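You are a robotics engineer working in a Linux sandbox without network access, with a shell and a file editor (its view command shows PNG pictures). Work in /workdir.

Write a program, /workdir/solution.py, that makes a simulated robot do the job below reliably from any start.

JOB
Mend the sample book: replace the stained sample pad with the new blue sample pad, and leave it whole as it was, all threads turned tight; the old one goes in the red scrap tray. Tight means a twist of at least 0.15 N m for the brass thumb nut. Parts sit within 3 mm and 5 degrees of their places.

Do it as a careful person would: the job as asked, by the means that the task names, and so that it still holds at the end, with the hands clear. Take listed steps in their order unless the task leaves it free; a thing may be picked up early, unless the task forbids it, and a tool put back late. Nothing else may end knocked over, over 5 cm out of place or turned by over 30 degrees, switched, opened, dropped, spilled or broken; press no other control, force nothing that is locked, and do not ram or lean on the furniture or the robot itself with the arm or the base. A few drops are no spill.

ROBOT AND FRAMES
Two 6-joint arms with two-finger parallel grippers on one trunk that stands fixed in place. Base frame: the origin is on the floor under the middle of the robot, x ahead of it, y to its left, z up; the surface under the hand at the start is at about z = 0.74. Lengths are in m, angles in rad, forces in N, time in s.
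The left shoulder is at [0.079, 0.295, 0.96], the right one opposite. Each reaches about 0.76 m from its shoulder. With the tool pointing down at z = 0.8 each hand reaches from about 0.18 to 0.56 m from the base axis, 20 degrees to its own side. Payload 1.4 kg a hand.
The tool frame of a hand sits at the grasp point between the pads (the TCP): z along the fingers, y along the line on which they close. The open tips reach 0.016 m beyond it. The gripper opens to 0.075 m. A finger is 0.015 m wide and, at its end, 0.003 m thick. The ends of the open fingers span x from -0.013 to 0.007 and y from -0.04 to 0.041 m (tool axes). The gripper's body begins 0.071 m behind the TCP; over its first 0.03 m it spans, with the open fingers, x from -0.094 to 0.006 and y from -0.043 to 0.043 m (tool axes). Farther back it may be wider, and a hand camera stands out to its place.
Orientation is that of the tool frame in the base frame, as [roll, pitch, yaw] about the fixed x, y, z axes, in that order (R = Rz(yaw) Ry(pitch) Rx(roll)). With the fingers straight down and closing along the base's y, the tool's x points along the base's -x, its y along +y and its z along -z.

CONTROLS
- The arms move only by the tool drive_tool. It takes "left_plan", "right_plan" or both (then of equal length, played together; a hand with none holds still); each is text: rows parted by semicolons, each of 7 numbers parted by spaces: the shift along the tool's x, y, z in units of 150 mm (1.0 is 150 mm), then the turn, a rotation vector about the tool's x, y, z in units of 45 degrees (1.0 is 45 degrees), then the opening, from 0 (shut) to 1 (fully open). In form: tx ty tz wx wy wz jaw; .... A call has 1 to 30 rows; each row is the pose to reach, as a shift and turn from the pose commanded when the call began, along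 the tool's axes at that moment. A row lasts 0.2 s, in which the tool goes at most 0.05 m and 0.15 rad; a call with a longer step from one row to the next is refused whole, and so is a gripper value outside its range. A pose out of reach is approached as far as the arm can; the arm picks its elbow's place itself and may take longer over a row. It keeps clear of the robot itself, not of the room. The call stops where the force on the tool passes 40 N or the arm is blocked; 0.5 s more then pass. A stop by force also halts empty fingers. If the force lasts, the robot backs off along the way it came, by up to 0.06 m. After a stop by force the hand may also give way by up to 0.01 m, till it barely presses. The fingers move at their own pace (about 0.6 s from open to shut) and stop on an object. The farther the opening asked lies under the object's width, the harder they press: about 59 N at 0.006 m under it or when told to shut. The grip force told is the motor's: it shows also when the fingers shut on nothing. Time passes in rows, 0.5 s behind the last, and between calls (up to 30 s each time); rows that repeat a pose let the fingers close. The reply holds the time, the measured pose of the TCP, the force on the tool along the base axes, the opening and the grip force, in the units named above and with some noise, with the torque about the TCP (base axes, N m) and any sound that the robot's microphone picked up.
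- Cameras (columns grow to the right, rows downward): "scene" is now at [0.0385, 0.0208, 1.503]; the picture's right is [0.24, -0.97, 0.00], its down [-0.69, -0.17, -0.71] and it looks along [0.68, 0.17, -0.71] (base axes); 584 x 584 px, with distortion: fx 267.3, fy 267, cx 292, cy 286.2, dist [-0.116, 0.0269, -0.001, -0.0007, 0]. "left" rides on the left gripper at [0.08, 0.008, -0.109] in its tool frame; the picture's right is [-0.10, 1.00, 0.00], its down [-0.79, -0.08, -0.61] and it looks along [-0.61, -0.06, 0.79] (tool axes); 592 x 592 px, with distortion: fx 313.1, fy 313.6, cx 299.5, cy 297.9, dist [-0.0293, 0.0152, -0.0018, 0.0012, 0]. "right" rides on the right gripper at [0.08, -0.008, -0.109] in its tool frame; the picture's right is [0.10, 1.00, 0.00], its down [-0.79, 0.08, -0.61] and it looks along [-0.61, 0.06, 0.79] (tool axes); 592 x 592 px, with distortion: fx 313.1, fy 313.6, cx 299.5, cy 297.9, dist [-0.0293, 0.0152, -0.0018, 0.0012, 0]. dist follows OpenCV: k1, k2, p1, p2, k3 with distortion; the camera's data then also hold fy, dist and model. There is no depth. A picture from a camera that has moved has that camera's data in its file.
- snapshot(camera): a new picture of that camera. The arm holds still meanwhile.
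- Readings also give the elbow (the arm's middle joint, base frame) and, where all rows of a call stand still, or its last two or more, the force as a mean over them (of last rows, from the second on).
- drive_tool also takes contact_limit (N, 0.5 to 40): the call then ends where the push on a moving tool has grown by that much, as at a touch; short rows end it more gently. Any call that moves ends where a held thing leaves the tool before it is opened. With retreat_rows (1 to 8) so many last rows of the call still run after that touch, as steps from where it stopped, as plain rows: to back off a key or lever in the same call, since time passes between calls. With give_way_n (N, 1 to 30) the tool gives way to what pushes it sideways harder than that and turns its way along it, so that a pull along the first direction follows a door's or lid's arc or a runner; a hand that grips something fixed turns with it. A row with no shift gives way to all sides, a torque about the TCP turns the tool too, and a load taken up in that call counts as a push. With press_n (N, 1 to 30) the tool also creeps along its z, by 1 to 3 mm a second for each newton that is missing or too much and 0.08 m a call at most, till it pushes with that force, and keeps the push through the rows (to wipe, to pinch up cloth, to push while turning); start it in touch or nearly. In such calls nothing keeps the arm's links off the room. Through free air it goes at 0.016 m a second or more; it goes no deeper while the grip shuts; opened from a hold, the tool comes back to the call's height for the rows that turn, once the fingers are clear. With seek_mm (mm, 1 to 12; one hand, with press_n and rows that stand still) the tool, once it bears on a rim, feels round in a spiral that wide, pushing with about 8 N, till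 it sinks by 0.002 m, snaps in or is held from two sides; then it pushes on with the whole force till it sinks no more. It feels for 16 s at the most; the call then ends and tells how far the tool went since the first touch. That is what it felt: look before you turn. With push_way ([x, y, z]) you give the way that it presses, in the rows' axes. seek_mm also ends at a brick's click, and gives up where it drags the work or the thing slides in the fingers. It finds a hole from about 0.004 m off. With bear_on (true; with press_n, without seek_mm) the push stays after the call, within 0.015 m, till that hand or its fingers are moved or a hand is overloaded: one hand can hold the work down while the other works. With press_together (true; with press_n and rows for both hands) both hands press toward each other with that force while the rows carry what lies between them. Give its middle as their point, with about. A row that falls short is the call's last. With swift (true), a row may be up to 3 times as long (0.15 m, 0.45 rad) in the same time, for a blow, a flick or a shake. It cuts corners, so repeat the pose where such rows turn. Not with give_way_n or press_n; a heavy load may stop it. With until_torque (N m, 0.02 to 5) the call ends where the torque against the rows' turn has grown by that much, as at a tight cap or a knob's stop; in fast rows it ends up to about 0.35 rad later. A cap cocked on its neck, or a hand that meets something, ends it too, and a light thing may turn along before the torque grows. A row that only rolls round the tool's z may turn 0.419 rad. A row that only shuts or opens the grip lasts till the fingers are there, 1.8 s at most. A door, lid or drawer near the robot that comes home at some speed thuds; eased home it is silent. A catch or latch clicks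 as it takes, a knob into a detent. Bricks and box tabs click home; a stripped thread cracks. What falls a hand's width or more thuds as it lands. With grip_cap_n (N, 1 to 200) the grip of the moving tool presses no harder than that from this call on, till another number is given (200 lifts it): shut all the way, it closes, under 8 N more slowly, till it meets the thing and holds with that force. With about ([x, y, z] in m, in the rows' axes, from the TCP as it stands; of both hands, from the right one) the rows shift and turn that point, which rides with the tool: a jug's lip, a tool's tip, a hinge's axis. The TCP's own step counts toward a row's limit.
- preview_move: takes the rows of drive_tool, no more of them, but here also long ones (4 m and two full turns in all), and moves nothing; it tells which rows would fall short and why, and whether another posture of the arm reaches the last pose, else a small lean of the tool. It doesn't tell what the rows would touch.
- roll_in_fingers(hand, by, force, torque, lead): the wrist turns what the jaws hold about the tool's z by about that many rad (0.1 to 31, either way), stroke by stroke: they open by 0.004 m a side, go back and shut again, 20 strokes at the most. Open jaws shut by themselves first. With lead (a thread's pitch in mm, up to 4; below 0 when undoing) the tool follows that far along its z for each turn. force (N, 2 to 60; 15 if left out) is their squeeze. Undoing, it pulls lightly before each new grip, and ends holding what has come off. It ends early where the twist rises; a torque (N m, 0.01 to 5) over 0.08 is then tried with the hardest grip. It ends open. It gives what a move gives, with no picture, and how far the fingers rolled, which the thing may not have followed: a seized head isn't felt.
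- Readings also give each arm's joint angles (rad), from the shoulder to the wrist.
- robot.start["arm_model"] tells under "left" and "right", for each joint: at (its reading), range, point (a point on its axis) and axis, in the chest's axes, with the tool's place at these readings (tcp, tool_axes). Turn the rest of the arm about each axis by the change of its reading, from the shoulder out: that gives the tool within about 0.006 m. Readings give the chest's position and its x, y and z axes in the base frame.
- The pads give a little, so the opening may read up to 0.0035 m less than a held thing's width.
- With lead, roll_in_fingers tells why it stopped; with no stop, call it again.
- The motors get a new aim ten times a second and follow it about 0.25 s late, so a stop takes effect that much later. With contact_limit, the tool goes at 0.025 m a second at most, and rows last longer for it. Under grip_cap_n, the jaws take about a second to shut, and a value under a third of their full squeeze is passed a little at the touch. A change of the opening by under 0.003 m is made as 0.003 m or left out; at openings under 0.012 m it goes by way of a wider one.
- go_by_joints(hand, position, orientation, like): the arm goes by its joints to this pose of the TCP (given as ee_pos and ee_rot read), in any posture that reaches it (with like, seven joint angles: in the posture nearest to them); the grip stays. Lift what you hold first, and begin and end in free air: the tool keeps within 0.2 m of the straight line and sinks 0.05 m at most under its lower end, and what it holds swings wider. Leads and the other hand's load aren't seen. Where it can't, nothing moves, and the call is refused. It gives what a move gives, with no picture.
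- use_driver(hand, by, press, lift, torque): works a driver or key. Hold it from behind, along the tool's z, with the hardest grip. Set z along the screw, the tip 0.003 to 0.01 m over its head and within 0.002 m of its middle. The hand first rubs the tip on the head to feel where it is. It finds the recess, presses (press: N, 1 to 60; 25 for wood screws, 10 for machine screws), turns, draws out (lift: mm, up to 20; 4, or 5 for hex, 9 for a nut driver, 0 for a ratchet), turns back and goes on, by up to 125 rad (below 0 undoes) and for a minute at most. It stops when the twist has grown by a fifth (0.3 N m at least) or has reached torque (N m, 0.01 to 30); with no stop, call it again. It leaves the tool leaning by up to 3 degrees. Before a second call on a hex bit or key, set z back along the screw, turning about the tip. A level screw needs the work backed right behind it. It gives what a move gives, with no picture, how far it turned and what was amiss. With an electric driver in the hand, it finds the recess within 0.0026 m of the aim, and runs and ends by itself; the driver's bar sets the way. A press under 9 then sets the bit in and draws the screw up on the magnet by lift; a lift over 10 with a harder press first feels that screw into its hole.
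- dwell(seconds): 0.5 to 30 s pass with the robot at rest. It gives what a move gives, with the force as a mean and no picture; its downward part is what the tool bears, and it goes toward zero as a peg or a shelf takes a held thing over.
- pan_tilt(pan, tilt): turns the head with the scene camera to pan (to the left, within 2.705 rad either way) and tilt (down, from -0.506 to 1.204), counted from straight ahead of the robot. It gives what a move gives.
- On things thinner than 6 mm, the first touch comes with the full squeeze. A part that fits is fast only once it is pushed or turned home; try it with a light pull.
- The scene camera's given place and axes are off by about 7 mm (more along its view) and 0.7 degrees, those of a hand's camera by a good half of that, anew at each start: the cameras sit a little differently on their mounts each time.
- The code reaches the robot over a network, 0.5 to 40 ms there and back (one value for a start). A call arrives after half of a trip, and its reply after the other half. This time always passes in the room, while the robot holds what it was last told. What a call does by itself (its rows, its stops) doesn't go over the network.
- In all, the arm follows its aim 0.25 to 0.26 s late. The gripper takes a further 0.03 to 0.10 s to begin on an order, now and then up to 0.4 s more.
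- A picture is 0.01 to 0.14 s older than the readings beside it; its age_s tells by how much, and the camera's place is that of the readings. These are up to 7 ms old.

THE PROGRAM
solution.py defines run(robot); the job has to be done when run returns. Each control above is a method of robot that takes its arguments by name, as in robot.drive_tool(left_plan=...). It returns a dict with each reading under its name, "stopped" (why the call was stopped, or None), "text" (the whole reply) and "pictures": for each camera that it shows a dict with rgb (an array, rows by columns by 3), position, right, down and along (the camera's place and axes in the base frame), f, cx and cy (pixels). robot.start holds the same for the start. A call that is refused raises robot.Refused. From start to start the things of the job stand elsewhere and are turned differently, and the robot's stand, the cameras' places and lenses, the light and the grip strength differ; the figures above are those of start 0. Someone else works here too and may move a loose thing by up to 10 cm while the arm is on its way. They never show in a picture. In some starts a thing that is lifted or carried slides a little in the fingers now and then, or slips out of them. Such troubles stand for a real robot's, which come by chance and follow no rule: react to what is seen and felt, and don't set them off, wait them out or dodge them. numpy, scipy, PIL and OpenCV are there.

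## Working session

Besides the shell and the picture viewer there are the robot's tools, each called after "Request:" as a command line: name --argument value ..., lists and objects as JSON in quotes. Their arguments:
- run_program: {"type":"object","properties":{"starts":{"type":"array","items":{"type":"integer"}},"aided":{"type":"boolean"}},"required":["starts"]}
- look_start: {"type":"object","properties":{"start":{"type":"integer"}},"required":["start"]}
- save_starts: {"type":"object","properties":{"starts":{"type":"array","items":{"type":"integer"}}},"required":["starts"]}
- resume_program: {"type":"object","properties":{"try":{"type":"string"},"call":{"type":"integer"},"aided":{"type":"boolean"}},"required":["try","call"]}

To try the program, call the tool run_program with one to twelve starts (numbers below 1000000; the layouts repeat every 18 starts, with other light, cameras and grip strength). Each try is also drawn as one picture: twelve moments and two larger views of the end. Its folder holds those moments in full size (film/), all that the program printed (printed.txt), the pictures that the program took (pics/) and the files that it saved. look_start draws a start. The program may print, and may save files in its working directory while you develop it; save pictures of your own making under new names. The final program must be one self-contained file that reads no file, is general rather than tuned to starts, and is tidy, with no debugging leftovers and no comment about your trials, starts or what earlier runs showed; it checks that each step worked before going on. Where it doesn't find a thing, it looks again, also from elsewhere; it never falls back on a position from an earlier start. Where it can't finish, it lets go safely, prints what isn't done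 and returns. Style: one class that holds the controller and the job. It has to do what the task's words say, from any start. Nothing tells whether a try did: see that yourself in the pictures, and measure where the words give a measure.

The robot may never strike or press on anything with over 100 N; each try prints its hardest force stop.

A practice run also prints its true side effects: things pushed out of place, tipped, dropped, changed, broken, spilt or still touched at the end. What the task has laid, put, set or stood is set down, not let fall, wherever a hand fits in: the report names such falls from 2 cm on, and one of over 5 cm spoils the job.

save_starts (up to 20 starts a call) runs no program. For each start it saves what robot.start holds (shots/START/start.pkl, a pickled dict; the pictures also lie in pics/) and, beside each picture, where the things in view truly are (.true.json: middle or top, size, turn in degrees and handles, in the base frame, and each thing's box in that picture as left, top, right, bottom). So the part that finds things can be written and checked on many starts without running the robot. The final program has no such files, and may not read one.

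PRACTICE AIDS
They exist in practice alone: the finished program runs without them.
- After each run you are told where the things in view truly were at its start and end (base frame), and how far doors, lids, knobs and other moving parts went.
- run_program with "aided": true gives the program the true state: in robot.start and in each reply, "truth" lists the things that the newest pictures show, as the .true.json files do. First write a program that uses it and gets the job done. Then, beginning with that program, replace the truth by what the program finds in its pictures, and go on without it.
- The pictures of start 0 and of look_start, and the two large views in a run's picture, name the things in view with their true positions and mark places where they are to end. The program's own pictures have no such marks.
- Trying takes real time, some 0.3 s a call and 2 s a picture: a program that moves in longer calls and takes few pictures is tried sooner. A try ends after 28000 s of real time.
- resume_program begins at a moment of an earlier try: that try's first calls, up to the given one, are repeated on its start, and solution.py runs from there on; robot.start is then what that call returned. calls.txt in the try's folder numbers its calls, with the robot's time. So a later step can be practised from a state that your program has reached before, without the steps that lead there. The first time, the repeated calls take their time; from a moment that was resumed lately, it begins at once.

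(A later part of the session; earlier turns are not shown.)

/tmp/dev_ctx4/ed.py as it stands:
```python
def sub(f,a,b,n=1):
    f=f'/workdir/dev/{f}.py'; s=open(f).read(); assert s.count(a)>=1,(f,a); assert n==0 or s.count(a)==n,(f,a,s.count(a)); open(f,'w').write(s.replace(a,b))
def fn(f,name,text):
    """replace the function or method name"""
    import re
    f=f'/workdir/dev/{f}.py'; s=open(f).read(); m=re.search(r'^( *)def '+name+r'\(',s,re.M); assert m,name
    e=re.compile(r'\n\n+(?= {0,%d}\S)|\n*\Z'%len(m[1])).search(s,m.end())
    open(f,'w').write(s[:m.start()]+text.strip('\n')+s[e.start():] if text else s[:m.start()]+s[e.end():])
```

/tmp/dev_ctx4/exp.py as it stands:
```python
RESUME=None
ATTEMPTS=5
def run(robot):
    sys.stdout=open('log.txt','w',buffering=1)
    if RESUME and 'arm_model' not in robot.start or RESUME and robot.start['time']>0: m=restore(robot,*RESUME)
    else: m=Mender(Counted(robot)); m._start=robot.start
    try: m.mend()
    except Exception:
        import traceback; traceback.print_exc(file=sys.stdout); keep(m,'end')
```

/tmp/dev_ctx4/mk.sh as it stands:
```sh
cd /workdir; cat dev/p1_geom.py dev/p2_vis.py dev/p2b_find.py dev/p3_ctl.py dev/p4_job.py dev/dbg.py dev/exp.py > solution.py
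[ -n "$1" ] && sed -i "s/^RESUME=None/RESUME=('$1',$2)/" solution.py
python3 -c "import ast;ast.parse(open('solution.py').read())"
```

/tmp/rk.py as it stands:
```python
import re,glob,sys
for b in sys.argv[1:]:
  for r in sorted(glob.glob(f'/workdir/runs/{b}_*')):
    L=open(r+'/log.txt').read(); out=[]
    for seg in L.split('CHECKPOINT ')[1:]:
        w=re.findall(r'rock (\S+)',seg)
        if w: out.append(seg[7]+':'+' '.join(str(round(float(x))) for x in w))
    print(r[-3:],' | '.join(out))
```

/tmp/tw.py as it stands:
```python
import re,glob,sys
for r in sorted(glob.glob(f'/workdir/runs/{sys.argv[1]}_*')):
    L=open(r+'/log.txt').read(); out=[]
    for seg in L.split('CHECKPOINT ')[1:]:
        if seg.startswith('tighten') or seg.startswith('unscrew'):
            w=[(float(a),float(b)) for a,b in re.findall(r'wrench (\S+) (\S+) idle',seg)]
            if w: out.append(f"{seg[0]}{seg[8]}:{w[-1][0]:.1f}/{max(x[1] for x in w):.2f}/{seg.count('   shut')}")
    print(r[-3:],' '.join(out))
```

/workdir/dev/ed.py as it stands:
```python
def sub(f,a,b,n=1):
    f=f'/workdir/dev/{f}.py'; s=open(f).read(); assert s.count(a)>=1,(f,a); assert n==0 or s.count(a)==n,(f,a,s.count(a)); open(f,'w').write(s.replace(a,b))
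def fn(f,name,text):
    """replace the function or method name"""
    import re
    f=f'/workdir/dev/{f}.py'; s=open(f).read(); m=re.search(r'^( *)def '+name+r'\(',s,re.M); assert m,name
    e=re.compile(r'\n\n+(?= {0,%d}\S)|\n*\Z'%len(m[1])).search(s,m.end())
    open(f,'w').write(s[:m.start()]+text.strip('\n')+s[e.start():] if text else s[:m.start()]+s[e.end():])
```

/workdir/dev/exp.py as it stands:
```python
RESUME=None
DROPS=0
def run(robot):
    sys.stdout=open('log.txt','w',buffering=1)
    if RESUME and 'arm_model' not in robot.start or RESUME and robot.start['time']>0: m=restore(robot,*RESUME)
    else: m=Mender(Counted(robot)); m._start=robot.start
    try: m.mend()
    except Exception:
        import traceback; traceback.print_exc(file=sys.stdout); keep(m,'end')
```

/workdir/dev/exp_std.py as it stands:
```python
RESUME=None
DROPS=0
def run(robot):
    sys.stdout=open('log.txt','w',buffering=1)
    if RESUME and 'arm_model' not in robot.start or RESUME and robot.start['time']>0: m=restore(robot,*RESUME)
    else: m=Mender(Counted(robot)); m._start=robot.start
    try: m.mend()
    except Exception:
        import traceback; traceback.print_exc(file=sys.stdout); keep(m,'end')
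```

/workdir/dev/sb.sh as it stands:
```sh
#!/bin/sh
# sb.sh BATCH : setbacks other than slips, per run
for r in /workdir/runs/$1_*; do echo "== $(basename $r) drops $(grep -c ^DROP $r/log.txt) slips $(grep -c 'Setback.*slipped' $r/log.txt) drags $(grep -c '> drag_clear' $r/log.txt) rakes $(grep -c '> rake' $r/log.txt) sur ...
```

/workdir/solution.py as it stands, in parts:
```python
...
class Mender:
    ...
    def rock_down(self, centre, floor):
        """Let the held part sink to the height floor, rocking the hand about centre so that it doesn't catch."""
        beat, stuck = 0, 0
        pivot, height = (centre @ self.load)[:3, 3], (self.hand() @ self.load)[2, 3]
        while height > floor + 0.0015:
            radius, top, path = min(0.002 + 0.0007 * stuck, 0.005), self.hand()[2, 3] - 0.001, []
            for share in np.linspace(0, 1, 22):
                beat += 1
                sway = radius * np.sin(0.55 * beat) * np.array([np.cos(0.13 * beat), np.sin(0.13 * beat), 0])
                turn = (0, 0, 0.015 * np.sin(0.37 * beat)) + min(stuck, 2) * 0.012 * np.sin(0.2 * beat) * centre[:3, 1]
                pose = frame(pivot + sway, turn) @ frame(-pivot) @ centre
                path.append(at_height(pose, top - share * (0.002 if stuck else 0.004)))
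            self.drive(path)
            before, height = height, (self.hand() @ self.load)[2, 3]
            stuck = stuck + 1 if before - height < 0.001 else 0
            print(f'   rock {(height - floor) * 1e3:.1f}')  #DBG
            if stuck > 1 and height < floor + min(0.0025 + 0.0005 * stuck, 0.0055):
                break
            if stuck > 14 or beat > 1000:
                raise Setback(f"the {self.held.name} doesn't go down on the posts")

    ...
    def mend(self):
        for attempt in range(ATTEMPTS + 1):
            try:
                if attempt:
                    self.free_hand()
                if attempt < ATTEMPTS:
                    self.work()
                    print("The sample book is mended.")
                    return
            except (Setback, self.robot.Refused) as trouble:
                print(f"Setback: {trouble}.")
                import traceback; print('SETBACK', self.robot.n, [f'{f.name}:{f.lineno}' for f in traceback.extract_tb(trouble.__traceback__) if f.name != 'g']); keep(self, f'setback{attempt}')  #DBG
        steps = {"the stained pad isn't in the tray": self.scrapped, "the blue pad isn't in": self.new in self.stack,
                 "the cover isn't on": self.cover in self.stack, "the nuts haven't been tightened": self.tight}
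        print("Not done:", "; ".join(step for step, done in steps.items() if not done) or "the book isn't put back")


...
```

Request:
run_program --starts '[114,115,93,212,213,214,215,216]' --aided true

```text
start 114: the program ran to its end; ended at 1660 s after 1096 calls; force stops 0; side effects: none; picture: runs/037_start114/film.png
truly, at the start (base frame, m): sample book middle [0.528, 0.142, 0.77], turned -105.0 degrees; red sample pad middle [0.528, 0.142, 0.754], turned -105.0 degrees; green sample pad middle [0.528, 0.142, 0.766], turned -105.0 degrees; blue sample pad middle [0.645, 0.435, 0.758], turned -6.0 degrees; front cover middle [0.528, 0.142, 0.788], turned -105.0 degrees; brass thumb nut middle [0.557, 0.185, 0.799], turned -105.0 degrees; brass thumb nut middle [0.53, 0.089, 0.799], turned -105.0 degrees; stained sample pad middle [0.528, 0.142, 0.778], turned -105.0 degrees; scrap tray top [0.638, -0.092, 0.744], turned -93.0 degrees; spare pad board middle [0.597, 0.353, 0.746], turned -105.0 degrees; red scrap tray middle [0.638, -0.092, 0.755], turned -93.0 degrees
truly, at the end (base frame, m): sample book middle [0.524, 0.141, 0.77], turned -106.0 degrees; red sample pad middle [0.523, 0.141, 0.754], turned -105.0 degrees; green sample pad middle [0.523, 0.141, 0.766], turned -105.0 degrees; blue sample pad middle [0.524, 0.141, 0.778], turned -105.0 degrees; front cover middle [0.523, 0.141, 0.788], turned -105.0 degrees; brass thumb nut middle [0.552, 0.185, 0.799], turned 12.0 degrees; brass thumb nut middle [0.525, 0.089, 0.799], turned -13.0 degrees; stained sample pad middle [0.638, -0.106, 0.75], turned -138.0 degrees; scrap tray top [0.638, -0.092, 0.744], turned -93.0 degrees; spare pad board middle [0.598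, 0.353, 0.746], turned -105.0 degrees

start 115: the program ran to its end; ended at 1586 s after 1131 calls; force stops 0; side effects: none; picture: runs/037_start115/film.png
truly, at the start (base frame, m): sample book middle [0.495, 0.141, 0.77], turned -82.0 degrees; red sample pad middle [0.495, 0.141, 0.754], turned -82.0 degrees; green sample pad middle [0.495, 0.141, 0.766], turned -82.0 degrees; blue sample pad middle [0.545, 0.324, 0.758], turned 98.0 degrees; front cover middle [0.495, 0.141, 0.788], turned -82.0 degrees; brass thumb nut middle [0.504, 0.193, 0.799], turned -82.0 degrees; brass thumb nut middle [0.518, 0.094, 0.799], turned -82.0 degrees; stained sample pad middle [0.495, 0.141, 0.778], turned -82.0 degrees; scrap tray top [0.534, -0.18, 0.744], turned -115.0 degrees; red scrap tray middle [0.534, -0.18, 0.755], turned -115.0 degrees; spare pad board middle [0.53, 0.372, 0.746], turned -76.0 degrees
truly, at the end (base frame, m): sample book middle [0.492, 0.139, 0.77], turned -82.0 degrees; red sample pad middle [0.492, 0.139, 0.754], turned -83.0 degrees; green sample pad middle [0.492, 0.139, 0.766], turned -82.0 degrees; blue sample pad middle [0.492, 0.139, 0.778], turned -83.0 degrees; front cover middle [0.492, 0.139, 0.788], turned -82.0 degrees; brass thumb nut middle [0.501, 0.19, 0.799], turned 75.0 degrees; brass thumb nut middle [0.515, 0.091, 0.799], turned 23.0 degrees; stained sample pad middle [0.533, -0.181, 0.75], turned 65.0 degrees; scrap tray top [0.534, -0.18, 0.744], turned -115.0 degrees; spare pad board middle [0.531, 0.372, 0.746], turned -76.0 degrees; red scrap tray middle [0.534, -0.18, 0.755], turned -115.0 degrees

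start 93: the program ran to its end; ended at 1571 s after 1126 calls; force stops 0; side effects: none; picture: runs/037_start93/film.png
truly, at the start (base frame, m): sample book middle [0.516, 0.134, 0.77], turned -104.0 degrees; red sample pad middle [0.516, 0.134, 0.754], turned -104.0 degrees; green sample pad middle [0.516, 0.134, 0.766], turned -104.0 degrees; blue sample pad middle [0.638, 0.456, 0.758], turned 1.0 degrees; front cover middle [0.516, 0.134, 0.788], turned -104.0 degrees; brass thumb nut middle [0.544, 0.178, 0.799], turned -104.0 degrees; brass thumb nut middle [0.519, 0.081, 0.799], turned -104.0 degrees; stained sample pad middle [0.516, 0.134, 0.778], turned -104.0 degrees; scrap tray top [0.583, -0.134, 0.744], turned -115.0 degrees; red scrap tray middle [0.583, -0.134, 0.755], turned -115.0 degrees; spare pad board middle [0.639, 0.371, 0.746], turned -80.0 degrees
truly, at the end (base frame, m): sample book middle [0.514, 0.131, 0.77], turned -105.0 degrees; red sample pad middle [0.514, 0.131, 0.754], turned -105.0 degrees; green sample pad middle [0.514, 0.131, 0.766], turned -105.0 degrees; blue sample pad middle [0.514, 0.131, 0.778], turned -105.0 degrees; front cover middle [0.514, 0.131, 0.788], turned -105.0 degrees; brass thumb nut middle [0.542, 0.175, 0.799], turned 3.0 degrees; brass thumb nut middle [0.516, 0.079, 0.799], turned -8.0 degrees; stained sample pad middle [0.568, -0.14, 0.75], turned -116.0 degrees; scrap tray top [0.583, -0.134, 0.744], turned -115.0 degrees; spare pad board middle [0.639, 0.371, 0.746], turned -80.0 degrees; red scrap tray middle [0.583, -0.134, 0.755], turned -115.0 degrees

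start 212: the program ran to its end; ended at 1837 s after 1307 calls; force stops 0; side effects: none; picture: runs/037_start212/film.png
truly, at the start (base frame, m): sample book middle [0.533, 0.109, 0.77], turned -67.0 degrees; red sample pad middle [0.533, 0.109, 0.754], turned -67.0 degrees; green sample pad middle [0.533, 0.109, 0.766], turned -67.0 degrees; blue sample pad middle [0.639, 0.277, 0.758], turned -135.0 degrees; front cover middle [0.533, 0.109, 0.788], turned -67.0 degrees; brass thumb nut middle [0.528, 0.161, 0.799], turned -67.0 degrees; brass thumb nut middle [0.567, 0.069, 0.799], turned -67.0 degrees; stained sample pad middle [0.533, 0.109, 0.778], turned -67.0 degrees; scrap tray top [0.602, -0.127, 0.744], turned -84.0 degrees; red scrap tray middle [0.602, -0.127, 0.755], turned -84.0 degrees
truly, at the end (base frame, m): sample book middle [0.536, 0.111, 0.77], turned -67.0 degrees; red sample pad middle [0.536, 0.111, 0.754], turned -67.0 degrees; green sample pad middle [0.536, 0.111, 0.766], turned -67.0 degrees; blue sample pad middle [0.536, 0.111, 0.778], turned -67.0 degrees; front cover middle [0.536, 0.111, 0.788], turned -67.0 degrees; brass thumb nut middle [0.531, 0.163, 0.799], turned 41.0 degrees; brass thumb nut middle [0.57, 0.071, 0.799], turned 34.0 degrees; stained sample pad middle [0.59, -0.114, 0.75], turned -98.0 degrees; scrap tray top [0.602, -0.127, 0.744], turned -84.0 degrees; spare pad board middle [0.611, 0.371, 0.746], turned -79.0 degrees; red scrap tray middle [0.602, -0.127, 0.755], turned -84.0 degrees

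start 213: the program ran to its end; ended at 1661 s after 1132 calls; force stops 0; side effects: none; picture: runs/037_start213/film.png
truly, at the start (base frame, m): sample book middle [0.47, 0.135, 0.77], turned -36.0 degrees; red sample pad middle [0.47, 0.135, 0.754], turned -36.0 degrees; green sample pad middle [0.47, 0.135, 0.766], turned -36.0 degrees; blue sample pad middle [0.561, 0.314, 0.758], turned 143.0 degrees; front cover middle [0.47, 0.135, 0.788], turned -36.0 degrees; brass thumb nut middle [0.44, 0.178, 0.799], turned -36.0 degrees; brass thumb nut middle [0.52, 0.118, 0.799], turned -36.0 degrees; stained sample pad middle [0.47, 0.135, 0.778], turned -36.0 degrees; scrap tray top [0.506, -0.126, 0.744], turned -64.0 degrees; red scrap tray middle [0.506, -0.126, 0.755], turned -64.0 degrees; spare pad board middle [0.542, 0.362, 0.746], turned -67.0 degrees
truly, at the end (base frame, m): sample book middle [0.467, 0.132, 0.77], turned -37.0 degrees; red sample pad middle [0.467, 0.132, 0.754], turned -37.0 degrees; green sample pad middle [0.467, 0.132, 0.766], turned -37.0 degrees; blue sample pad middle [0.467, 0.132, 0.778], turned -37.0 degrees; front cover middle [0.467, 0.132, 0.788], turned -37.0 degrees; brass thumb nut middle [0.437, 0.175, 0.799], turned 120.0 degrees; brass thumb nut middle [0.517, 0.115, 0.799], turned 73.0 degrees; stained sample pad middle [0.507, -0.127, 0.75], turned 116.0 degrees; scrap tray top [0.506, -0.126, 0.744], turned -64.0 degrees; spare pad board middle [0.542, 0.363, 0.746], turned -67.0 degrees; red scrap tray middle [0.506, -0.126, 0.755], turned -64.0 degrees

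start 214: the program ran to its end; ended at 1675 s after 1159 calls; force stops 0; side effects: none; picture: runs/037_start214/film.png
truly, at the start (base frame, m): sample book middle [0.511, 0.114, 0.77], turned -79.0 degrees; red sample pad middle [0.511, 0.114, 0.754], turned -79.0 degrees; green sample pad middle [0.511, 0.114, 0.766], turned -79.0 degrees; blue sample pad middle [0.67, 0.317, 0.758], turned 41.0 degrees; front cover middle [0.511, 0.114, 0.788], turned -79.0 degrees; brass thumb nut middle [0.517, 0.166, 0.799], turned -79.0 degrees; brass thumb nut middle [0.536, 0.068, 0.799], turned -79.0 degrees; stained sample pad middle [0.511, 0.114, 0.778], turned -79.0 degrees; scrap tray top [0.612, -0.145, 0.744], turned -72.0 degrees; red scrap tray middle [0.612, -0.145, 0.755], turned -72.0 degrees; spare pad board middle [0.635, 0.351, 0.746], turned -96.0 degrees
truly, at the end (base frame, m): sample book middle [0.509, 0.11, 0.77], turned -79.0 degrees; red sample pad middle [0.509, 0.11, 0.754], turned -79.0 degrees; green sample pad middle [0.508, 0.11, 0.766], turned -79.0 degrees; blue sample pad middle [0.509, 0.11, 0.778], turned -79.0 degrees; front cover middle [0.509, 0.11, 0.788], turned -79.0 degrees; brass thumb nut middle [0.515, 0.162, 0.799], turned 75.0 degrees; brass thumb nut middle [0.534, 0.064, 0.799], turned 20.0 degrees; stained sample pad middle [0.608, -0.13, 0.75], turned 139.0 degrees; scrap tray top [0.612, -0.145, 0.744], turned -72.0 degrees; spare pad board middle [0.635, 0.351, 0.746], turned -96.0 degrees; red scrap tray middle [0.612, -0.145, 0.755], turned -72.0 degrees

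start 215: the program ran to its end; ended at 1674 s after 1359 calls; force stops 0; side effects: none; picture: runs/037_start215/film.png
truly, at the start (base frame, m): sample book middle [0.452, 0.178, 0.77], turned -92.0 degrees; red sample pad middle [0.452, 0.178, 0.754], turned -92.0 degrees; green sample pad middle [0.452, 0.178, 0.766], turned -92.0 degrees; blue sample pad middle [0.502, 0.372, 0.758], turned 69.0 degrees; front cover middle [0.452, 0.178, 0.788], turned -92.0 degrees; brass thumb nut middle [0.469, 0.227, 0.799], turned -92.0 degrees; brass thumb nut middle [0.466, 0.127, 0.799], turned -92.0 degrees; stained sample pad middle [0.452, 0.178, 0.778], turned -92.0 degrees; scrap tray top [0.499, -0.16, 0.744], turned -68.0 degrees; red scrap tray middle [0.499, -0.16, 0.755], turned -68.0 degrees; spare pad board middle [0.482, 0.385, 0.746], turned -110.0 degrees
truly, at the end (base frame, m): sample book middle [0.449, 0.177, 0.77], turned -92.0 degrees; red sample pad middle [0.45, 0.176, 0.754], turned -92.0 degrees; green sample pad middle [0.45, 0.176, 0.766], turned -92.0 degrees; blue sample pad middle [0.449, 0.176, 0.778], turned -91.0 degrees; front cover middle [0.45, 0.177, 0.788], turned -92.0 degrees; brass thumb nut middle [0.467, 0.226, 0.799], turned -86.0 degrees; brass thumb nut middle [0.464, 0.126, 0.799], turned 17.0 degrees; stained sample pad middle [0.499, -0.16, 0.75], turned -68.0 degrees; scrap tray top [0.499, -0.16, 0.744], turned -68.0 degrees; spare pad board middle [0.482, 0.385, 0.746], turned -110.0 degrees; red scrap tray middle [0.499, -0.16, 0.755], turned -68.0 degrees

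start 216: the program ran to its end; ended at 1716 s after 1216 calls; force stops 0; side effects: none; picture: runs/037_start216/film.png
truly, at the start (base frame, m): sample book middle [0.473, 0.164, 0.77], turned -143.0 degrees; red sample pad middle [0.473, 0.164, 0.754], turned -143.0 degrees; green sample pad middle [0.473, 0.164, 0.766], turned -143.0 degrees; blue sample pad middle [0.632, 0.442, 0.752], turned 113.0 degrees; front cover middle [0.473, 0.164, 0.788], turned -143.0 degrees; brass thumb nut middle [0.522, 0.182, 0.799], turned -143.0 degrees; brass thumb nut middle [0.443, 0.121, 0.799], turned -143.0 degrees; stained sample pad middle [0.473, 0.164, 0.778], turned -143.0 degrees; scrap tray top [0.559, -0.14, 0.744], turned -87.0 degrees; spare pad board middle [0.559, 0.378, 0.746], turned -76.0 degrees; red scrap tray middle [0.559, -0.14, 0.755], turned -87.0 degrees
truly, at the end (base frame, m): sample book middle [0.471, 0.165, 0.77], turned -143.0 degrees; red sample pad middle [0.471, 0.165, 0.754], turned -143.0 degrees; green sample pad middle [0.471, 0.165, 0.766], turned -143.0 degrees; blue sample pad middle [0.471, 0.165, 0.778], turned -142.0 degrees; front cover middle [0.471, 0.165, 0.788], turned -143.0 degrees; brass thumb nut middle [0.52, 0.183, 0.799], turned -35.0 degrees; brass thumb nut middle [0.441, 0.122, 0.799], turned -83.0 degrees; stained sample pad middle [0.56, -0.143, 0.75], turned -87.0 degrees; scrap tray top [0.559, -0.14, 0.744], turned -87.0 degrees; spare pad board middle [0.556, 0.377, 0.746], turned -74.0 degrees; red scrap tray middle [0.559, -0.14, 0.755], turned -87.0 degrees
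```

```bash
cd /workdir; sh dev/sb.sh 037; python3 /tmp/rk.py 037; python3 /tmp/tw.py 037 | cut -d' ' -f1,4-; grep -c "   peck" runs/037*/log.txt | cut -d: -f2 | xargs
```

```text
== 037_start114 drops 0 slips 0 drags 0 rakes 0 surveys 2 The sample book is mended.
      1 the first nut has shifted in the fingers.
== 037_start115 drops 0 slips 0 drags 0 rakes 0 surveys 2 The sample book is mended.
== 037_start212 drops 0 slips 0 drags 0 rakes 0 surveys 2 The sample book is mended.
      1 the stained pad wasn't seen well from all sides.
== 037_start213 drops 0 slips 0 drags 0 rakes 0 surveys 2 The sample book is mended.
== 037_start214 drops 0 slips 0 drags 0 rakes 0 surveys 2 The sample book is mended.
      1 the cover isn't where it was.
== 037_start215 drops 0 slips 1 drags 0 rakes 0 surveys 2 The sample book is mended.
== 037_start216 drops 0 slips 0 drags 0 rakes 2 surveys 2 The sample book is mended.
== 037_start93 drops 0 slips 0 drags 0 rakes 0 surveys 2 The sample book is mended.
114 b:25 19 14 8 5 4 5 4 5 4 | c:14 8 5 5 6 6 2 0
115 b:26 20 18 17 13 8 2 1 | c:16 11 6 3 1
212 b:28 27 28 28 28 24 18 12 7 2 1 | c:16 10 6 5 5 6 6 5 3 2 1
213 b:25 20 17 17 17 13 6 1 | c:16 16 17 16 16 16 14 10 6 5 5 6 1
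214 b:25 18 18 18 16 12 6 2 1 | c:16 16 16 12 7 6 1
215 b:25 19 14 10 5 2 2 2 | c:14 9 4 1
216 b:26 20 15 9 5 2 2 2 | c:16 13 7 2 0
t93 b:25 18 12 7 1 | c:13 7 5 1
114 t1:38.3/0.36/2 t0:38.3/0.38/2 t1:38.6/0.37/1 t0:38.4/0.36/1
115 t1:38.3/0.39/2 t0:38.2/0.34/2 t1:38.4/0.32/1 t0:38.3/0.32/1
212 t1:38.2/0.35/2 t0:38.6/0.38/3 t1:38.4/0.36/1 t0:38.8/0.26/1
213 t1:38.1/0.32/2 t0:38.2/0.35/2 t1:38.3/0.36/1 t0:38.3/0.34/1
214 t1:38.3/0.37/2 t0:38.3/0.37/2 t1:38.6/0.42/1 t0:38.4/0.39/1
215 t1:38.2/0.32/2 t0:38.2/0.35/2 t1:38.3/0.32/1 t0:38.3/0.35/1
216 t1:38.1/0.34/2 t0:38.6/0.34/3 t1:38.2/0.33/1 t0:38.7/0.36/1
t93 t1:38.3/0.34/2 t0:38.6/0.37/3 t1:38.6/0.38/1 t0:38.7/0.36/1
2 3 3 3 3 2 8 2
```

```bash
cd /workdir; awk '/CHECKPOINT put_on blue/{f=1} /CHECKPOINT put_on cover/{f=0} f' runs/037_start114/log.txt | grep -B6 -A3 "rock" | grep -v "rock" | cut -c1-170; echo; grep -B9 -A3 "wasn't seen" runs/037_start212/log.txt | cut -c1-150; grep "^calib" runs/037_start212/log.txt; echo; grep -B22 "CHECKPOINT return_book" runs/037_start212/log.txt | cut -c1-200; grep "peck" runs/037_start216/log.txt | cut -c1-200
```

```text
   shut t834 [333.8 -44.  760.4] e [3.5 0.5 3.1] 0.1 Fz 0.3 Tz -0.02 o 0.0553 53.6   blue  [337, -41, 746] -89 0 | sampl [375, 179, 770] -105 0
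    fit182 blue share 0.83 n 33 at [331.  -41.7 751.1] -89.6 moved [ 0.2 -0.1 -0. ] [0.  0.1 0.2]
    fit183 blue share 0.83 n 33 at [331.  -41.7 751.1] -89.6 moved [ 0.2 -0.1 -0. ] [0.  0.1 0.2]
    fit184 blue share 0.70 n 31 at [346.7 164.7 813.4] -104.6 moved [-0.1  0.  -0.1] [0.1 0.1 0. ]
    fit185 blue share 0.70 n 31 at [346.7 164.7 813.4] -104.6 moved [-0.1  0.  -0.1] [0.1 0.1 0. ]
    fit186 book share 0.79 n 15 at [374.9 180.3 740. ] -104.5 moved [-0.9 -0.4 -0. ] [-0.  -0.   0.3]
   open t896 [372.3 178.8 793.6] e [3.  0.8 1.1] -0.1 Fz 1.0 Tz -0.03 o 0.075 0.0   blue  [375, 182, 778] -104 0 | sampl [375, 181, 770] -104 0
 > find book 544
    fit187 book share 0.55 n 34 at [374.  182.6 740. ] -103.8 moved [ 1.8 -0.4  0. ] [0.1 0.1 0.2]

    fit112 pale share 0.85 n 44 at [327.3 -38.8 739.8] -91.5 moved [-0.   0.  -0.1] [0.1 0.1 0. ]
    fit113 pale share 0.85 n 44 at [327.3 -38.8 739.8] -91.5 moved [-0.   0.  -0.1] [0.1 0.1 0. ]
 > calibrate_joints stained pad 500
    fit114 pale share 0.34 n 17 at [325.1 -38.8 740.9] -93.8 moved [ 0.1 -2.2  1.2] [ 0.  -0.1 -2.3]
    fit115 pale share 0.35 n 19 at [324.  -36.7 742. ] -93.7 moved [-2.  -3.4  2.3] [ 0.2  0.4 -2.2]
    fit116 pale share 0.37 n 19 at [321.2 -37.2 739.9] -93.4 moved [-1.4 -6.2  0.2] [-1.1  1.1 -1.9]
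    fit117 pale share 0.37 n 19 at [323.7 -39.8 744.8] -93.4 moved [ 1.  -3.4  5.2] [ 0.   0.7 -1.9]
    fit118 pale share 0.34 n 19 at [323.8 -39.8 743.5] -93.3 moved [ 1.  -3.4  3.9] [-0.3  0.1 -1.7]
    fit119 pale share 0.35 n 17 at [320.7 -32.3 741.7] -93.2 moved [-6.3 -6.7  1.9] [ 0.5  0.2 -1.6]
Setback: the stained pad wasn't seen well from all sides.
SETBACK 516 ['mend:1839', 'work:1753', 'scrap:1716', 'calibrate_joints:1176']
 > free_hand  517
   open t778 [328.1 -37.9 809.3] e [0.8 0.9 1.5] -0.1 Fz 0.0 Tz -0.01 o 0.075 0.1   stain [324, -108, 746] -92 0 | sampl [375, 165, 770] -108 0
calib 6 [ 0.01 -0.06  0.79  3.09  0.6  -0.54] [ 0.0162 -0.0022  0.0003 -0.0136 -0.0002 -0.0045] 7.777142306018135
calib 6 [ 0.   -0.22  0.98  2.77  0.56 -0.72] [ 0.0157 -0.0021  0.0013  0.002   0.0014 -0.005 ] 10.788517978024132
calib 6 [ 0.01 -0.32  0.97  2.06 -0.87  1.39] [0.0127 0.0037 0.0009 0.011  0.0021 0.0233] 4.684968451202673

    fit294 book share 0.86 n 28 at [373.3 183.2 736.1] -110.1 moved [-0.2 -1.4 -3.9] [-0.6  0.2 -0.2]
   wrench 38.6 0.384 idle -0.004 t1720 [408.  225.  813.4] e [ 1.8  2.3 -3.3] 2.8 Fz 15.9 Tz 0.32 o 0.023 58.4   brass [408, 224, 799] 1 0 | sampl [376, 183, 770] -110 0
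    fit295 book share 0.87 n 30 at [373.5 183.3 736. ] -110.2 moved [-0.2  0.1 -4. ] [-0.6  0.1 -0.1]
   open t1724 [407.8 224.4 816.4] e [ 1.7  1.7 -0.3] 1.1 Fz -1.2 Tz 0.05 o 0.044 0.0   brass [408, 224, 799] 1 0 | sampl [375, 183, 770] -111 0
CHECKPOINT tighten 1 1202 t1725
    fit296 book share 0.68 n 39 at [374.5 180.9 741.7] -110.4 moved [2.  1.7 1.7] [ 0.3 -0.6 -0.2]
    fit297 book share 0.58 n 41 at [374.1 180.8 741.4] -110.1 moved [ 0.3 -0.3  1.4] [ 0.2 -0.2  0.3]
   shut t1737 [371.1 128.5 814.9] e [-0.5  2.8  0.2] 0.2 Fz 0.2 Tz 0.07 o 0.0232 58.1   brass [373, 130, 799] 3 0 | sampl [376, 182, 770] -110 0
   wrench 38.3 0.293 idle -0.020 t1740 [371.5 130.2 811.8] e [-0.1  4.4 -2.8] 2.1 Fz 16.9 Tz 0.38 o 0.0232 58.3   brass [373, 130, 799] -3 0 | sampl [376, 182, 770] -111 0
    fit298 book share 0.57 n 41 at [374.8 182.4 739. ] -110.4 moved [-1.8  0.1 -1. ] [ 0.1 -0.3 -0.2]
   wrench 38.4 0.363 idle -0.020 t1742 [371.2 129.3 812.1] e [-0.4  3.5 -2.5] 2.3 Fz 16.2 Tz 0.41 o 0.0232 58.3   brass [373, 130, 799] -9 0 | sampl [376, 182, 770] -111 0
    fit299 book share 0.68 n 50 at [375.3 182.3 738.5] -110.6 moved [-0.1  0.5 -1.5] [-0.1 -0.  -0.3]
   open t1746 [371.  127.5 814.7] e [-0.6  1.8  0.1] 0.6 Fz 0.4 Tz 0.04 o 0.0442 0.1   brass [373, 130, 799] -9 0 | sampl [376, 182, 770] -111 0
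CHECKPOINT tighten 0 1229 t1746
    fit300 book share 0.89 n 33 at [375.5 184.3 738.7] -110.1 moved [-1.9 -0.4 -1.3] [-0.3 -0.   0.5]
    fit301 book share 0.86 n 28 at [375.1 183.4 739. ] -110.1 moved [ 0.9 -0.1 -1. ] [-0.3 -0.  -0. ]
   shut t1757 [408.4 227.3 811. ] e [1.1 2.1 1. ] -0.1 Fz 0.3 Tz -0.04 o 0.0232 57.9   brass [407, 225, 799] 1 0 | sampl [375, 183, 770] -110 0
   wrench 38.7 0.239 idle -0.002 t1760 [407.6 229.1 808.1] e [ 0.2  3.9 -1.8] 2.0 Fz 16.4 Tz 0.3 o 0.0232 57.6   brass [405, 227, 799] -4 0 | sampl [370, 188, 770] -115 0
    fit302 book share 0.84 n 28 at [368.  188.7 736. ] -114.6 moved [-2.5 -8.5 -4. ] [-0.6  0.2 -4.5]
   wrench 38.8 0.259 idle -0.002 t1761 [406.8 229.9 808.4] e [-0.6  4.6 -1.5] 2.3 Fz 14.5 Tz 0.38 o 0.0232 57.3   brass [404, 228, 799] -11 0 | sampl [366, 193, 770] -120 0
    fit303 book share 0.86 n 28 at [363.8 192.9 736.4] -119.5 moved [-2.1 -5.6 -3.6] [-0.6  0.1 -4.8]
   open t1765 [406.9 228.8 810.5] e [-0.4  3.5  0.6] 0.3 Fz -0.1 Tz 0.06 o 0.044 0.1   brass [404, 228, 799] -11 0 | sampl [365, 193, 770] -120 0
CHECKPOINT return_book  1253 t1766
   peck 0 5.0 [-0.4067 -0.0511] t1056 [402.1 236.6 814.5] e [-0.5  0.2  3.5] -0.2 Fz 1.7 Tz -0.09 o 0.0231 58.7   brass [403, 238, 804] 31 0 | sampl [375, 193, 770] -104 0
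   peck 0 7.9 [ 1.5587 -0.3927] t1263 [380.4 143.  817.6] e [-0.6  0.4  6.4] -0.4 Fz 3.2 Tz -0.08 o 0.0235 58.6   brass [381, 144, 807] -26 0 | sampl [377, 197, 770] -106 0
   peck 1 7.8 [ 1.3387 -0.524 ] t1274 [380.7 143.2 817.5] e [0.9 0.9 6.3] -0.5 Fz 2.6 Tz -0.03 o 0.0235 59.3   brass [381, 144, 807] -26 0 | sampl [377, 197, 770] -106 0
   peck 2 7.4 [ 1.1803 -1.4226] t1284 [379.2 142.2 817.1] e [-0.2  1.   5.9] -0.2 Fz 1.9 Tz -0.1 o 0.0235 59.5   brass [380, 143, 807] -26 1 | sampl [377, 197, 770] -106 0
   peck 3 7.8 [ 0.6339 -0.7453] t1292 [380.1 141.9 817.5] e [-0.9  0.2  6.3] -0.2 Fz 3.4 Tz -0.08 o 0.0235 59.3   brass [380, 142, 807] -26 1 | sampl [377, 197, 770] -105 0
   peck 4 7.9 [ 1.5218 -0.8212] t1302 [380.5 143.8 817.6] e [-0.3  0.   6.4] -0.3 Fz 2.3 Tz -0.06 o 0.0235 59.0   brass [381, 144, 807] -26 1 | sampl [377, 197, 770] -105 0
   peck 5 7.6 [ 1.569  -1.0548] t1309 [379.4 141.5 817.3] e [0.  1.1 6.1] -0.4 Fz 3.9 Tz -0.05 o 0.0235 58.8   brass [380, 142, 807] -26 0 | sampl [377, 197, 770] -105 0
   peck 6 4.7 [-0.6361  0.4985] t1320 [379.7 143.9 814.5] e [-0.1  1.   3.2] -0.3 Fz 1.6 Tz -0.07 o 0.0235 58.9   brass [380, 144, 804] -26 0 | sampl [377, 197, 770] -105 0
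```

```bash
cd /workdir; cat > /tmp/e1.py <<'EOF'
from ed import *
sub('p4_job','if stuck > 1 and height < floor + min(0.0025 + 0.0005 * stuck, 0.0055):','if stuck > 1 and height < floor + min(0.0025 + 0.0005 * stuck, slack):')
sub('p4_job','''        beat, stuck = 0, 0
''','''        slack = 0.0035 if self.held is self.cover else 0.0065       # the cover may catch 5 mm over its seat
        beat, stuck = 0, 0
''')
sub('p4_job','except (Setback, self.robot.Refused) as trouble:','except (Setback, self.robot.Refused, ValueError, cv2.error) as trouble:')
EOF
cd dev; PYTHONPATH=. python3 /tmp/e1.py; cd ..; sed -i 's/^DROPS=0$/DROPS=1/' dev/exp.py; sh dev/mk.sh; cp dev/exp_std.py dev/exp.py; grep -n "^DROPS\|^RESUME" solution.py
```

```text
1936:DROPS=0; _rng=np.random.default_rng(); _left={}
1956:RESUME=None
1957:DROPS=1
```

Request:
run_program --starts '[83,90,107,202,208,209]' --aided true

```text
start 83: the program ran to its end; ended at 2449 s after 2598 calls; force stops 0; side effects: none; picture: runs/038_start83/film.png
truly, at the start (base frame, m): sample book middle [0.524, 0.238, 0.77], turned -43.0 degrees; red sample pad middle [0.524, 0.238, 0.754], turned -43.0 degrees; green sample pad middle [0.524, 0.238, 0.766], turned -43.0 degrees; blue sample pad middle [0.523, 0.393, 0.758], turned -29.0 degrees; front cover middle [0.524, 0.238, 0.788], turned -43.0 degrees; brass thumb nut middle [0.498, 0.284, 0.799], turned -43.0 degrees; brass thumb nut middle [0.571, 0.216, 0.799], turned -43.0 degrees; stained sample pad middle [0.524, 0.238, 0.778], turned -43.0 degrees; scrap tray top [0.484, -0.058, 0.744], turned -84.0 degrees; red scrap tray middle [0.484, -0.058, 0.755], turned -84.0 degrees; spare pad board middle [0.512, 0.429, 0.746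], turned -89.0 degrees
truly, at the end (base frame, m): sample book middle [0.521, 0.234, 0.77], turned -43.0 degrees; red sample pad middle [0.52, 0.234, 0.754], turned -43.0 degrees; green sample pad middle [0.52, 0.234, 0.766], turned -43.0 degrees; blue sample pad middle [0.521, 0.234, 0.778], turned -43.0 degrees; front cover middle [0.521, 0.234, 0.788], turned -43.0 degrees; brass thumb nut middle [0.495, 0.28, 0.799], turned 62.0 degrees; brass thumb nut middle [0.568, 0.212, 0.799], turned -50.0 degrees; stained sample pad middle [0.486, -0.057, 0.75], turned 96.0 degrees; scrap tray top [0.485, -0.058, 0.744], turned -84.0 degrees; spare pad board middle [0.512, 0.429, 0.746], turned -89.0 degrees; red scrap tray middle [0.485, -0.058, 0.755], turned -84.0 degrees

start 90: the program ran to its end; ended at 2197 s after 1495 calls; force stops 0; side effects: none; picture: runs/038_start90/film.png
truly, at the start (base frame, m): sample book middle [0.473, 0.164, 0.77], turned -143.0 degrees; red sample pad middle [0.473, 0.164, 0.754], turned -143.0 degrees; green sample pad middle [0.473, 0.164, 0.766], turned -143.0 degrees; blue sample pad middle [0.631, 0.443, 0.752], turned 113.0 degrees; front cover middle [0.473, 0.164, 0.788], turned -143.0 degrees; brass thumb nut middle [0.522, 0.182, 0.799], turned -143.0 degrees; brass thumb nut middle [0.443, 0.121, 0.799], turned -143.0 degrees; stained sample pad middle [0.473, 0.164, 0.778], turned -143.0 degrees; scrap tray top [0.559, -0.139, 0.744], turned -87.0 degrees; spare pad board middle [0.559, 0.379, 0.746], turned -76.0 degrees; red scrap tray middle [0.559, -0.139, 0.755], turned -87.0 degrees
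truly, at the end (base frame, m): sample book middle [0.472, 0.168, 0.77], turned -142.0 degrees; red sample pad middle [0.471, 0.168, 0.754], turned -142.0 degrees; green sample pad middle [0.472, 0.167, 0.766], turned -142.0 degrees; blue sample pad middle [0.472, 0.167, 0.778], turned -142.0 degrees; front cover middle [0.472, 0.167, 0.788], turned -142.0 degrees; brass thumb nut middle [0.521, 0.186, 0.799], turned 98.0 degrees; brass thumb nut middle [0.442, 0.125, 0.799], turned 144.0 degrees; stained sample pad middle [0.56, -0.14, 0.75], turned -87.0 degrees; scrap tray top [0.559, -0.139, 0.744], turned -87.0 degrees; spare pad board middle [0.556, 0.377, 0.746], turned -75.0 degrees; red scrap tray middle [0.559, -0.139, 0.755], turned -87.0 degrees

start 107: the program ran to its end; ended at 2241 s after 1541 calls; force stops 0; side effects: none; picture: runs/038_start107/film.png
truly, at the start (base frame, m): sample book middle [0.452, 0.178, 0.77], turned -92.0 degrees; red sample pad middle [0.452, 0.178, 0.754], turned -92.0 degrees; green sample pad middle [0.452, 0.178, 0.766], turned -92.0 degrees; blue sample pad middle [0.502, 0.372, 0.758], turned 69.0 degrees; front cover middle [0.452, 0.178, 0.788], turned -92.0 degrees; brass thumb nut middle [0.469, 0.227, 0.799], turned -92.0 degrees; brass thumb nut middle [0.466, 0.127, 0.799], turned -92.0 degrees; stained sample pad middle [0.452, 0.178, 0.778], turned -92.0 degrees; scrap tray top [0.499, -0.16, 0.744], turned -68.0 degrees; red scrap tray middle [0.499, -0.16, 0.755], turned -68.0 degrees; spare pad board middle [0.482, 0.385, 0.746], turned -110.0 degrees
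truly, at the end (base frame, m): sample book middle [0.449, 0.178, 0.77], turned -92.0 degrees; red sample pad middle [0.449, 0.178, 0.754], turned -92.0 degrees; green sample pad middle [0.449, 0.178, 0.766], turned -92.0 degrees; blue sample pad middle [0.449, 0.178, 0.778], turned -92.0 degrees; front cover middle [0.449, 0.178, 0.788], turned -92.0 degrees; brass thumb nut middle [0.467, 0.227, 0.799], turned 111.0 degrees; brass thumb nut middle [0.463, 0.127, 0.799], turned -34.0 degrees; stained sample pad middle [0.501, -0.161, 0.75], turned -68.0 degrees; scrap tray top [0.499, -0.16, 0.744], turned -68.0 degrees; spare pad board middle [0.482, 0.385, 0.746], turned -110.0 degrees; red scrap tray middle [0.499, -0.16, 0.755], turned -68.0 degrees

start 202: the program ran to its end; ended at 2283 s after 1943 calls; force stops 0; side effects: none; picture: runs/038_start202/film.png
truly, at the start (base frame, m): sample book middle [0.552, 0.236, 0.77], turned -146.0 degrees; red sample pad middle [0.552, 0.236, 0.754], turned -146.0 degrees; green sample pad middle [0.552, 0.236, 0.766], turned -146.0 degrees; blue sample pad middle [0.672, 0.597, 0.758], turned 151.0 degrees; front cover middle [0.552, 0.236, 0.788], turned -146.0 degrees; brass thumb nut middle [0.602, 0.251, 0.799], turned -146.0 degrees; brass thumb nut middle [0.52, 0.195, 0.799], turned -146.0 degrees; stained sample pad middle [0.552, 0.236, 0.778], turned -146.0 degrees; scrap tray top [0.631, 0.004, 0.744], turned -81.0 degrees; red scrap tray middle [0.631, 0.004, 0.755], turned -81.0 degrees; spare pad board middle [0.634, 0.51, 0.746], turned -92.0 degrees
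truly, at the end (base frame, m): sample book middle [0.552, 0.233, 0.77], turned -146.0 degrees; red sample pad middle [0.551, 0.233, 0.754], turned -145.0 degrees; green sample pad middle [0.551, 0.233, 0.766], turned -145.0 degrees; blue sample pad middle [0.551, 0.233, 0.778], turned -145.0 degrees; front cover middle [0.552, 0.232, 0.788], turned -146.0 degrees; brass thumb nut middle [0.602, 0.248, 0.799], turned -97.0 degrees; brass thumb nut middle [0.519, 0.191, 0.799], turned -7.0 degrees; stained sample pad middle [0.632, 0.039, 0.75], turned -126.0 degrees; scrap tray top [0.631, 0.004, 0.744], turned -81.0 degrees; spare pad board middle [0.634, 0.51, 0.746], turned -92.0 degrees

start 208: the program ran to its end; ended at 1833 s after 1151 calls; force stops 15, the hardest at 53 N; side effects: none; picture: runs/038_start208/film.png
truly, at the start (base frame, m): sample book middle [0.421, 0.186, 0.77], turned -100.0 degrees; red sample pad middle [0.421, 0.186, 0.754], turned -100.0 degrees; green sample pad middle [0.421, 0.186, 0.766], turned -100.0 degrees; blue sample pad middle [0.588, 0.508, 0.758], turned -109.0 degrees; front cover middle [0.421, 0.186, 0.788], turned -100.0 degrees; brass thumb nut middle [0.446, 0.232, 0.799], turned -100.0 degrees; brass thumb nut middle [0.428, 0.134, 0.799], turned -100.0 degrees; stained sample pad middle [0.421, 0.186, 0.778], turned -100.0 degrees; scrap tray top [0.481, -0.068, 0.744], turned -100.0 degrees; red scrap tray middle [0.481, -0.068, 0.755], turned -100.0 degrees
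truly, at the end (base frame, m): sample book middle [0.386, 0.187, 0.77], turned -104.0 degrees; red sample pad middle [0.386, 0.187, 0.754], turned -104.0 degrees; green sample pad middle [0.386, 0.187, 0.766], turned -104.0 degrees; blue sample pad middle [0.386, 0.186, 0.778], turned -104.0 degrees; front cover middle [0.344, 0.214, 0.772], turned -100.0 degrees; brass thumb nut middle [0.333, 0.352, 0.747], turned 1.0 degrees; brass thumb nut middle [0.309, 0.218, 0.747], turned 117.0 degrees; stained sample pad middle [0.483, -0.069, 0.75], turned -100.0 degrees; scrap tray top [0.481, -0.068, 0.744], turned -100.0 degrees; spare pad board middle [0.568, 0.51, 0.746], turned -92.0 degrees; red scrap tray middle [0.481, -0.068, 0.755], turned -100.0 degrees

start 209: the program ran to its end; ended at 1460 s after 1059 calls; force stops 0; side effects: none; picture: runs/038_start209/film.png
truly, at the start (base frame, m): sample book middle [0.524, 0.238, 0.77], turned -43.0 degrees; red sample pad middle [0.524, 0.238, 0.754], turned -43.0 degrees; green sample pad middle [0.524, 0.238, 0.766], turned -43.0 degrees; blue sample pad middle [0.523, 0.393, 0.758], turned -29.0 degrees; front cover middle [0.524, 0.238, 0.788], turned -43.0 degrees; brass thumb nut middle [0.498, 0.284, 0.799], turned -43.0 degrees; brass thumb nut middle [0.571, 0.216, 0.799], turned -43.0 degrees; stained sample pad middle [0.524, 0.238, 0.778], turned -43.0 degrees; scrap tray top [0.484, -0.058, 0.744], turned -84.0 degrees; spare pad board middle [0.512, 0.429, 0.746], turned -89.0 degrees; red scrap tray middle [0.484, -0.058, 0.755], turned -84.0 degrees
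truly, at the end (base frame, m): sample book middle [0.401, 0.21, 0.77], turned -98.0 degrees; red sample pad middle [0.401, 0.21, 0.754], turned -98.0 degrees; green sample pad middle [0.401, 0.21, 0.766], turned -98.0 degrees; blue sample pad middle [0.523, 0.393, 0.758], turned -29.0 degrees; front cover middle [0.353, 0.208, 0.765], turned -98.0 degrees; brass thumb nut middle [0.367, 0.413, 0.747], turned 88.0 degrees; brass thumb nut middle [0.322, 0.367, 0.747], turned 84.0 degrees; stained sample pad middle [0.402, 0.21, 0.778], turned -98.0 degrees; scrap tray top [0.484, -0.058, 0.744], turned -84.0 degrees; spare pad board middle [0.512, 0.429, 0.746], turned -89.0 degrees; red scrap tray middle [0.484, -0.058, 0.755], turned -84.0 degrees
```

```bash
cd /workdir; sh dev/sb.sh 038; python3 /tmp/rk.py 038; python3 /tmp/tw.py 038 | cut -d' ' -f1,4-
```

```text
== 038_start107 drops 9 slips 9 drags 0 rakes 0 surveys 2 The sample book is mended.
      1 the fingers didn't get down to the blue pad.
== 038_start202 drops 9 slips 9 drags 0 rakes 1 surveys 3 The sample book is mended.
== 038_start208 drops 7 slips 7 drags 0 rakes 0 surveys 2 Not done: the cover isn't on; the nuts haven't been tightene
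      1 the left arm stopped short: stopped in row 5 (left hand): the force on the tool passed its limit at 4
      2 the left arm stopped short: stopped in row 1 (left hand): the force on the tool passed its limit at 4
      1 the left arm stopped short: stopped in row 1 (left hand): the force on the tool passed its limit at 5
      1 the left arm stopped short: stopped in row 5 (left hand): the force on the tool passed its limit at 4
      2 the left arm stopped short: stopped in row 1 (left hand): the force on the tool passed its limit at 4
      2 the left arm stopped short: stopped in row 5 (left hand): the force on the tool passed its limit at 4
      6 the left arm stopped short: stopped in row 1 (left hand): the force on the tool passed its limit at 4
== 038_start209 drops 3 slips 3 drags 23 rakes 19 surveys 2 Not done: the stained pad isn't in the tray; the blue pad is
     19 the cover can't be got at.
== 038_start83 drops 8 slips 10 drags 0 rakes 0 surveys 2 The sample book is mended.
== 038_start90 drops 9 slips 10 drags 0 rakes 2 surveys 3 The sample book is mended.
107 b:26 18 13 8 3 2 2 2 | c:17 17 17 16 14 9 5 1
202 b:26 21 16 10 6 2 1 | c:16 10 6 5 2 0
208 b:25 20 15 9 5 2 1
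209 
t83 b:25 20 18 18 15 10 5 1 | c:16 16 16 16 14 11 7 6 5 2 0
t90 b:27 21 16 11 6 2 | c:14 9 6 5 2 0
107 t1:38.2/0.38/2 t0:38.3/0.36/2 t1:38.4/0.37/1 t0:38.6/0.45/1
202 t1:38.2/0.42/2 t0:38.3/0.35/3 t1:38.4/0.36/1 t0:38.7/0.33/1
208
209
t83 t1:38.2/0.43/2 t0:38.2/0.35/2 t1:38.3/0.33/1 t0:38.4/0.41/1
t90 t1:38.3/0.37/3 t0:38.3/0.33/2 t1:38.4/0.34/1 t0:38.4/0.37/1
```

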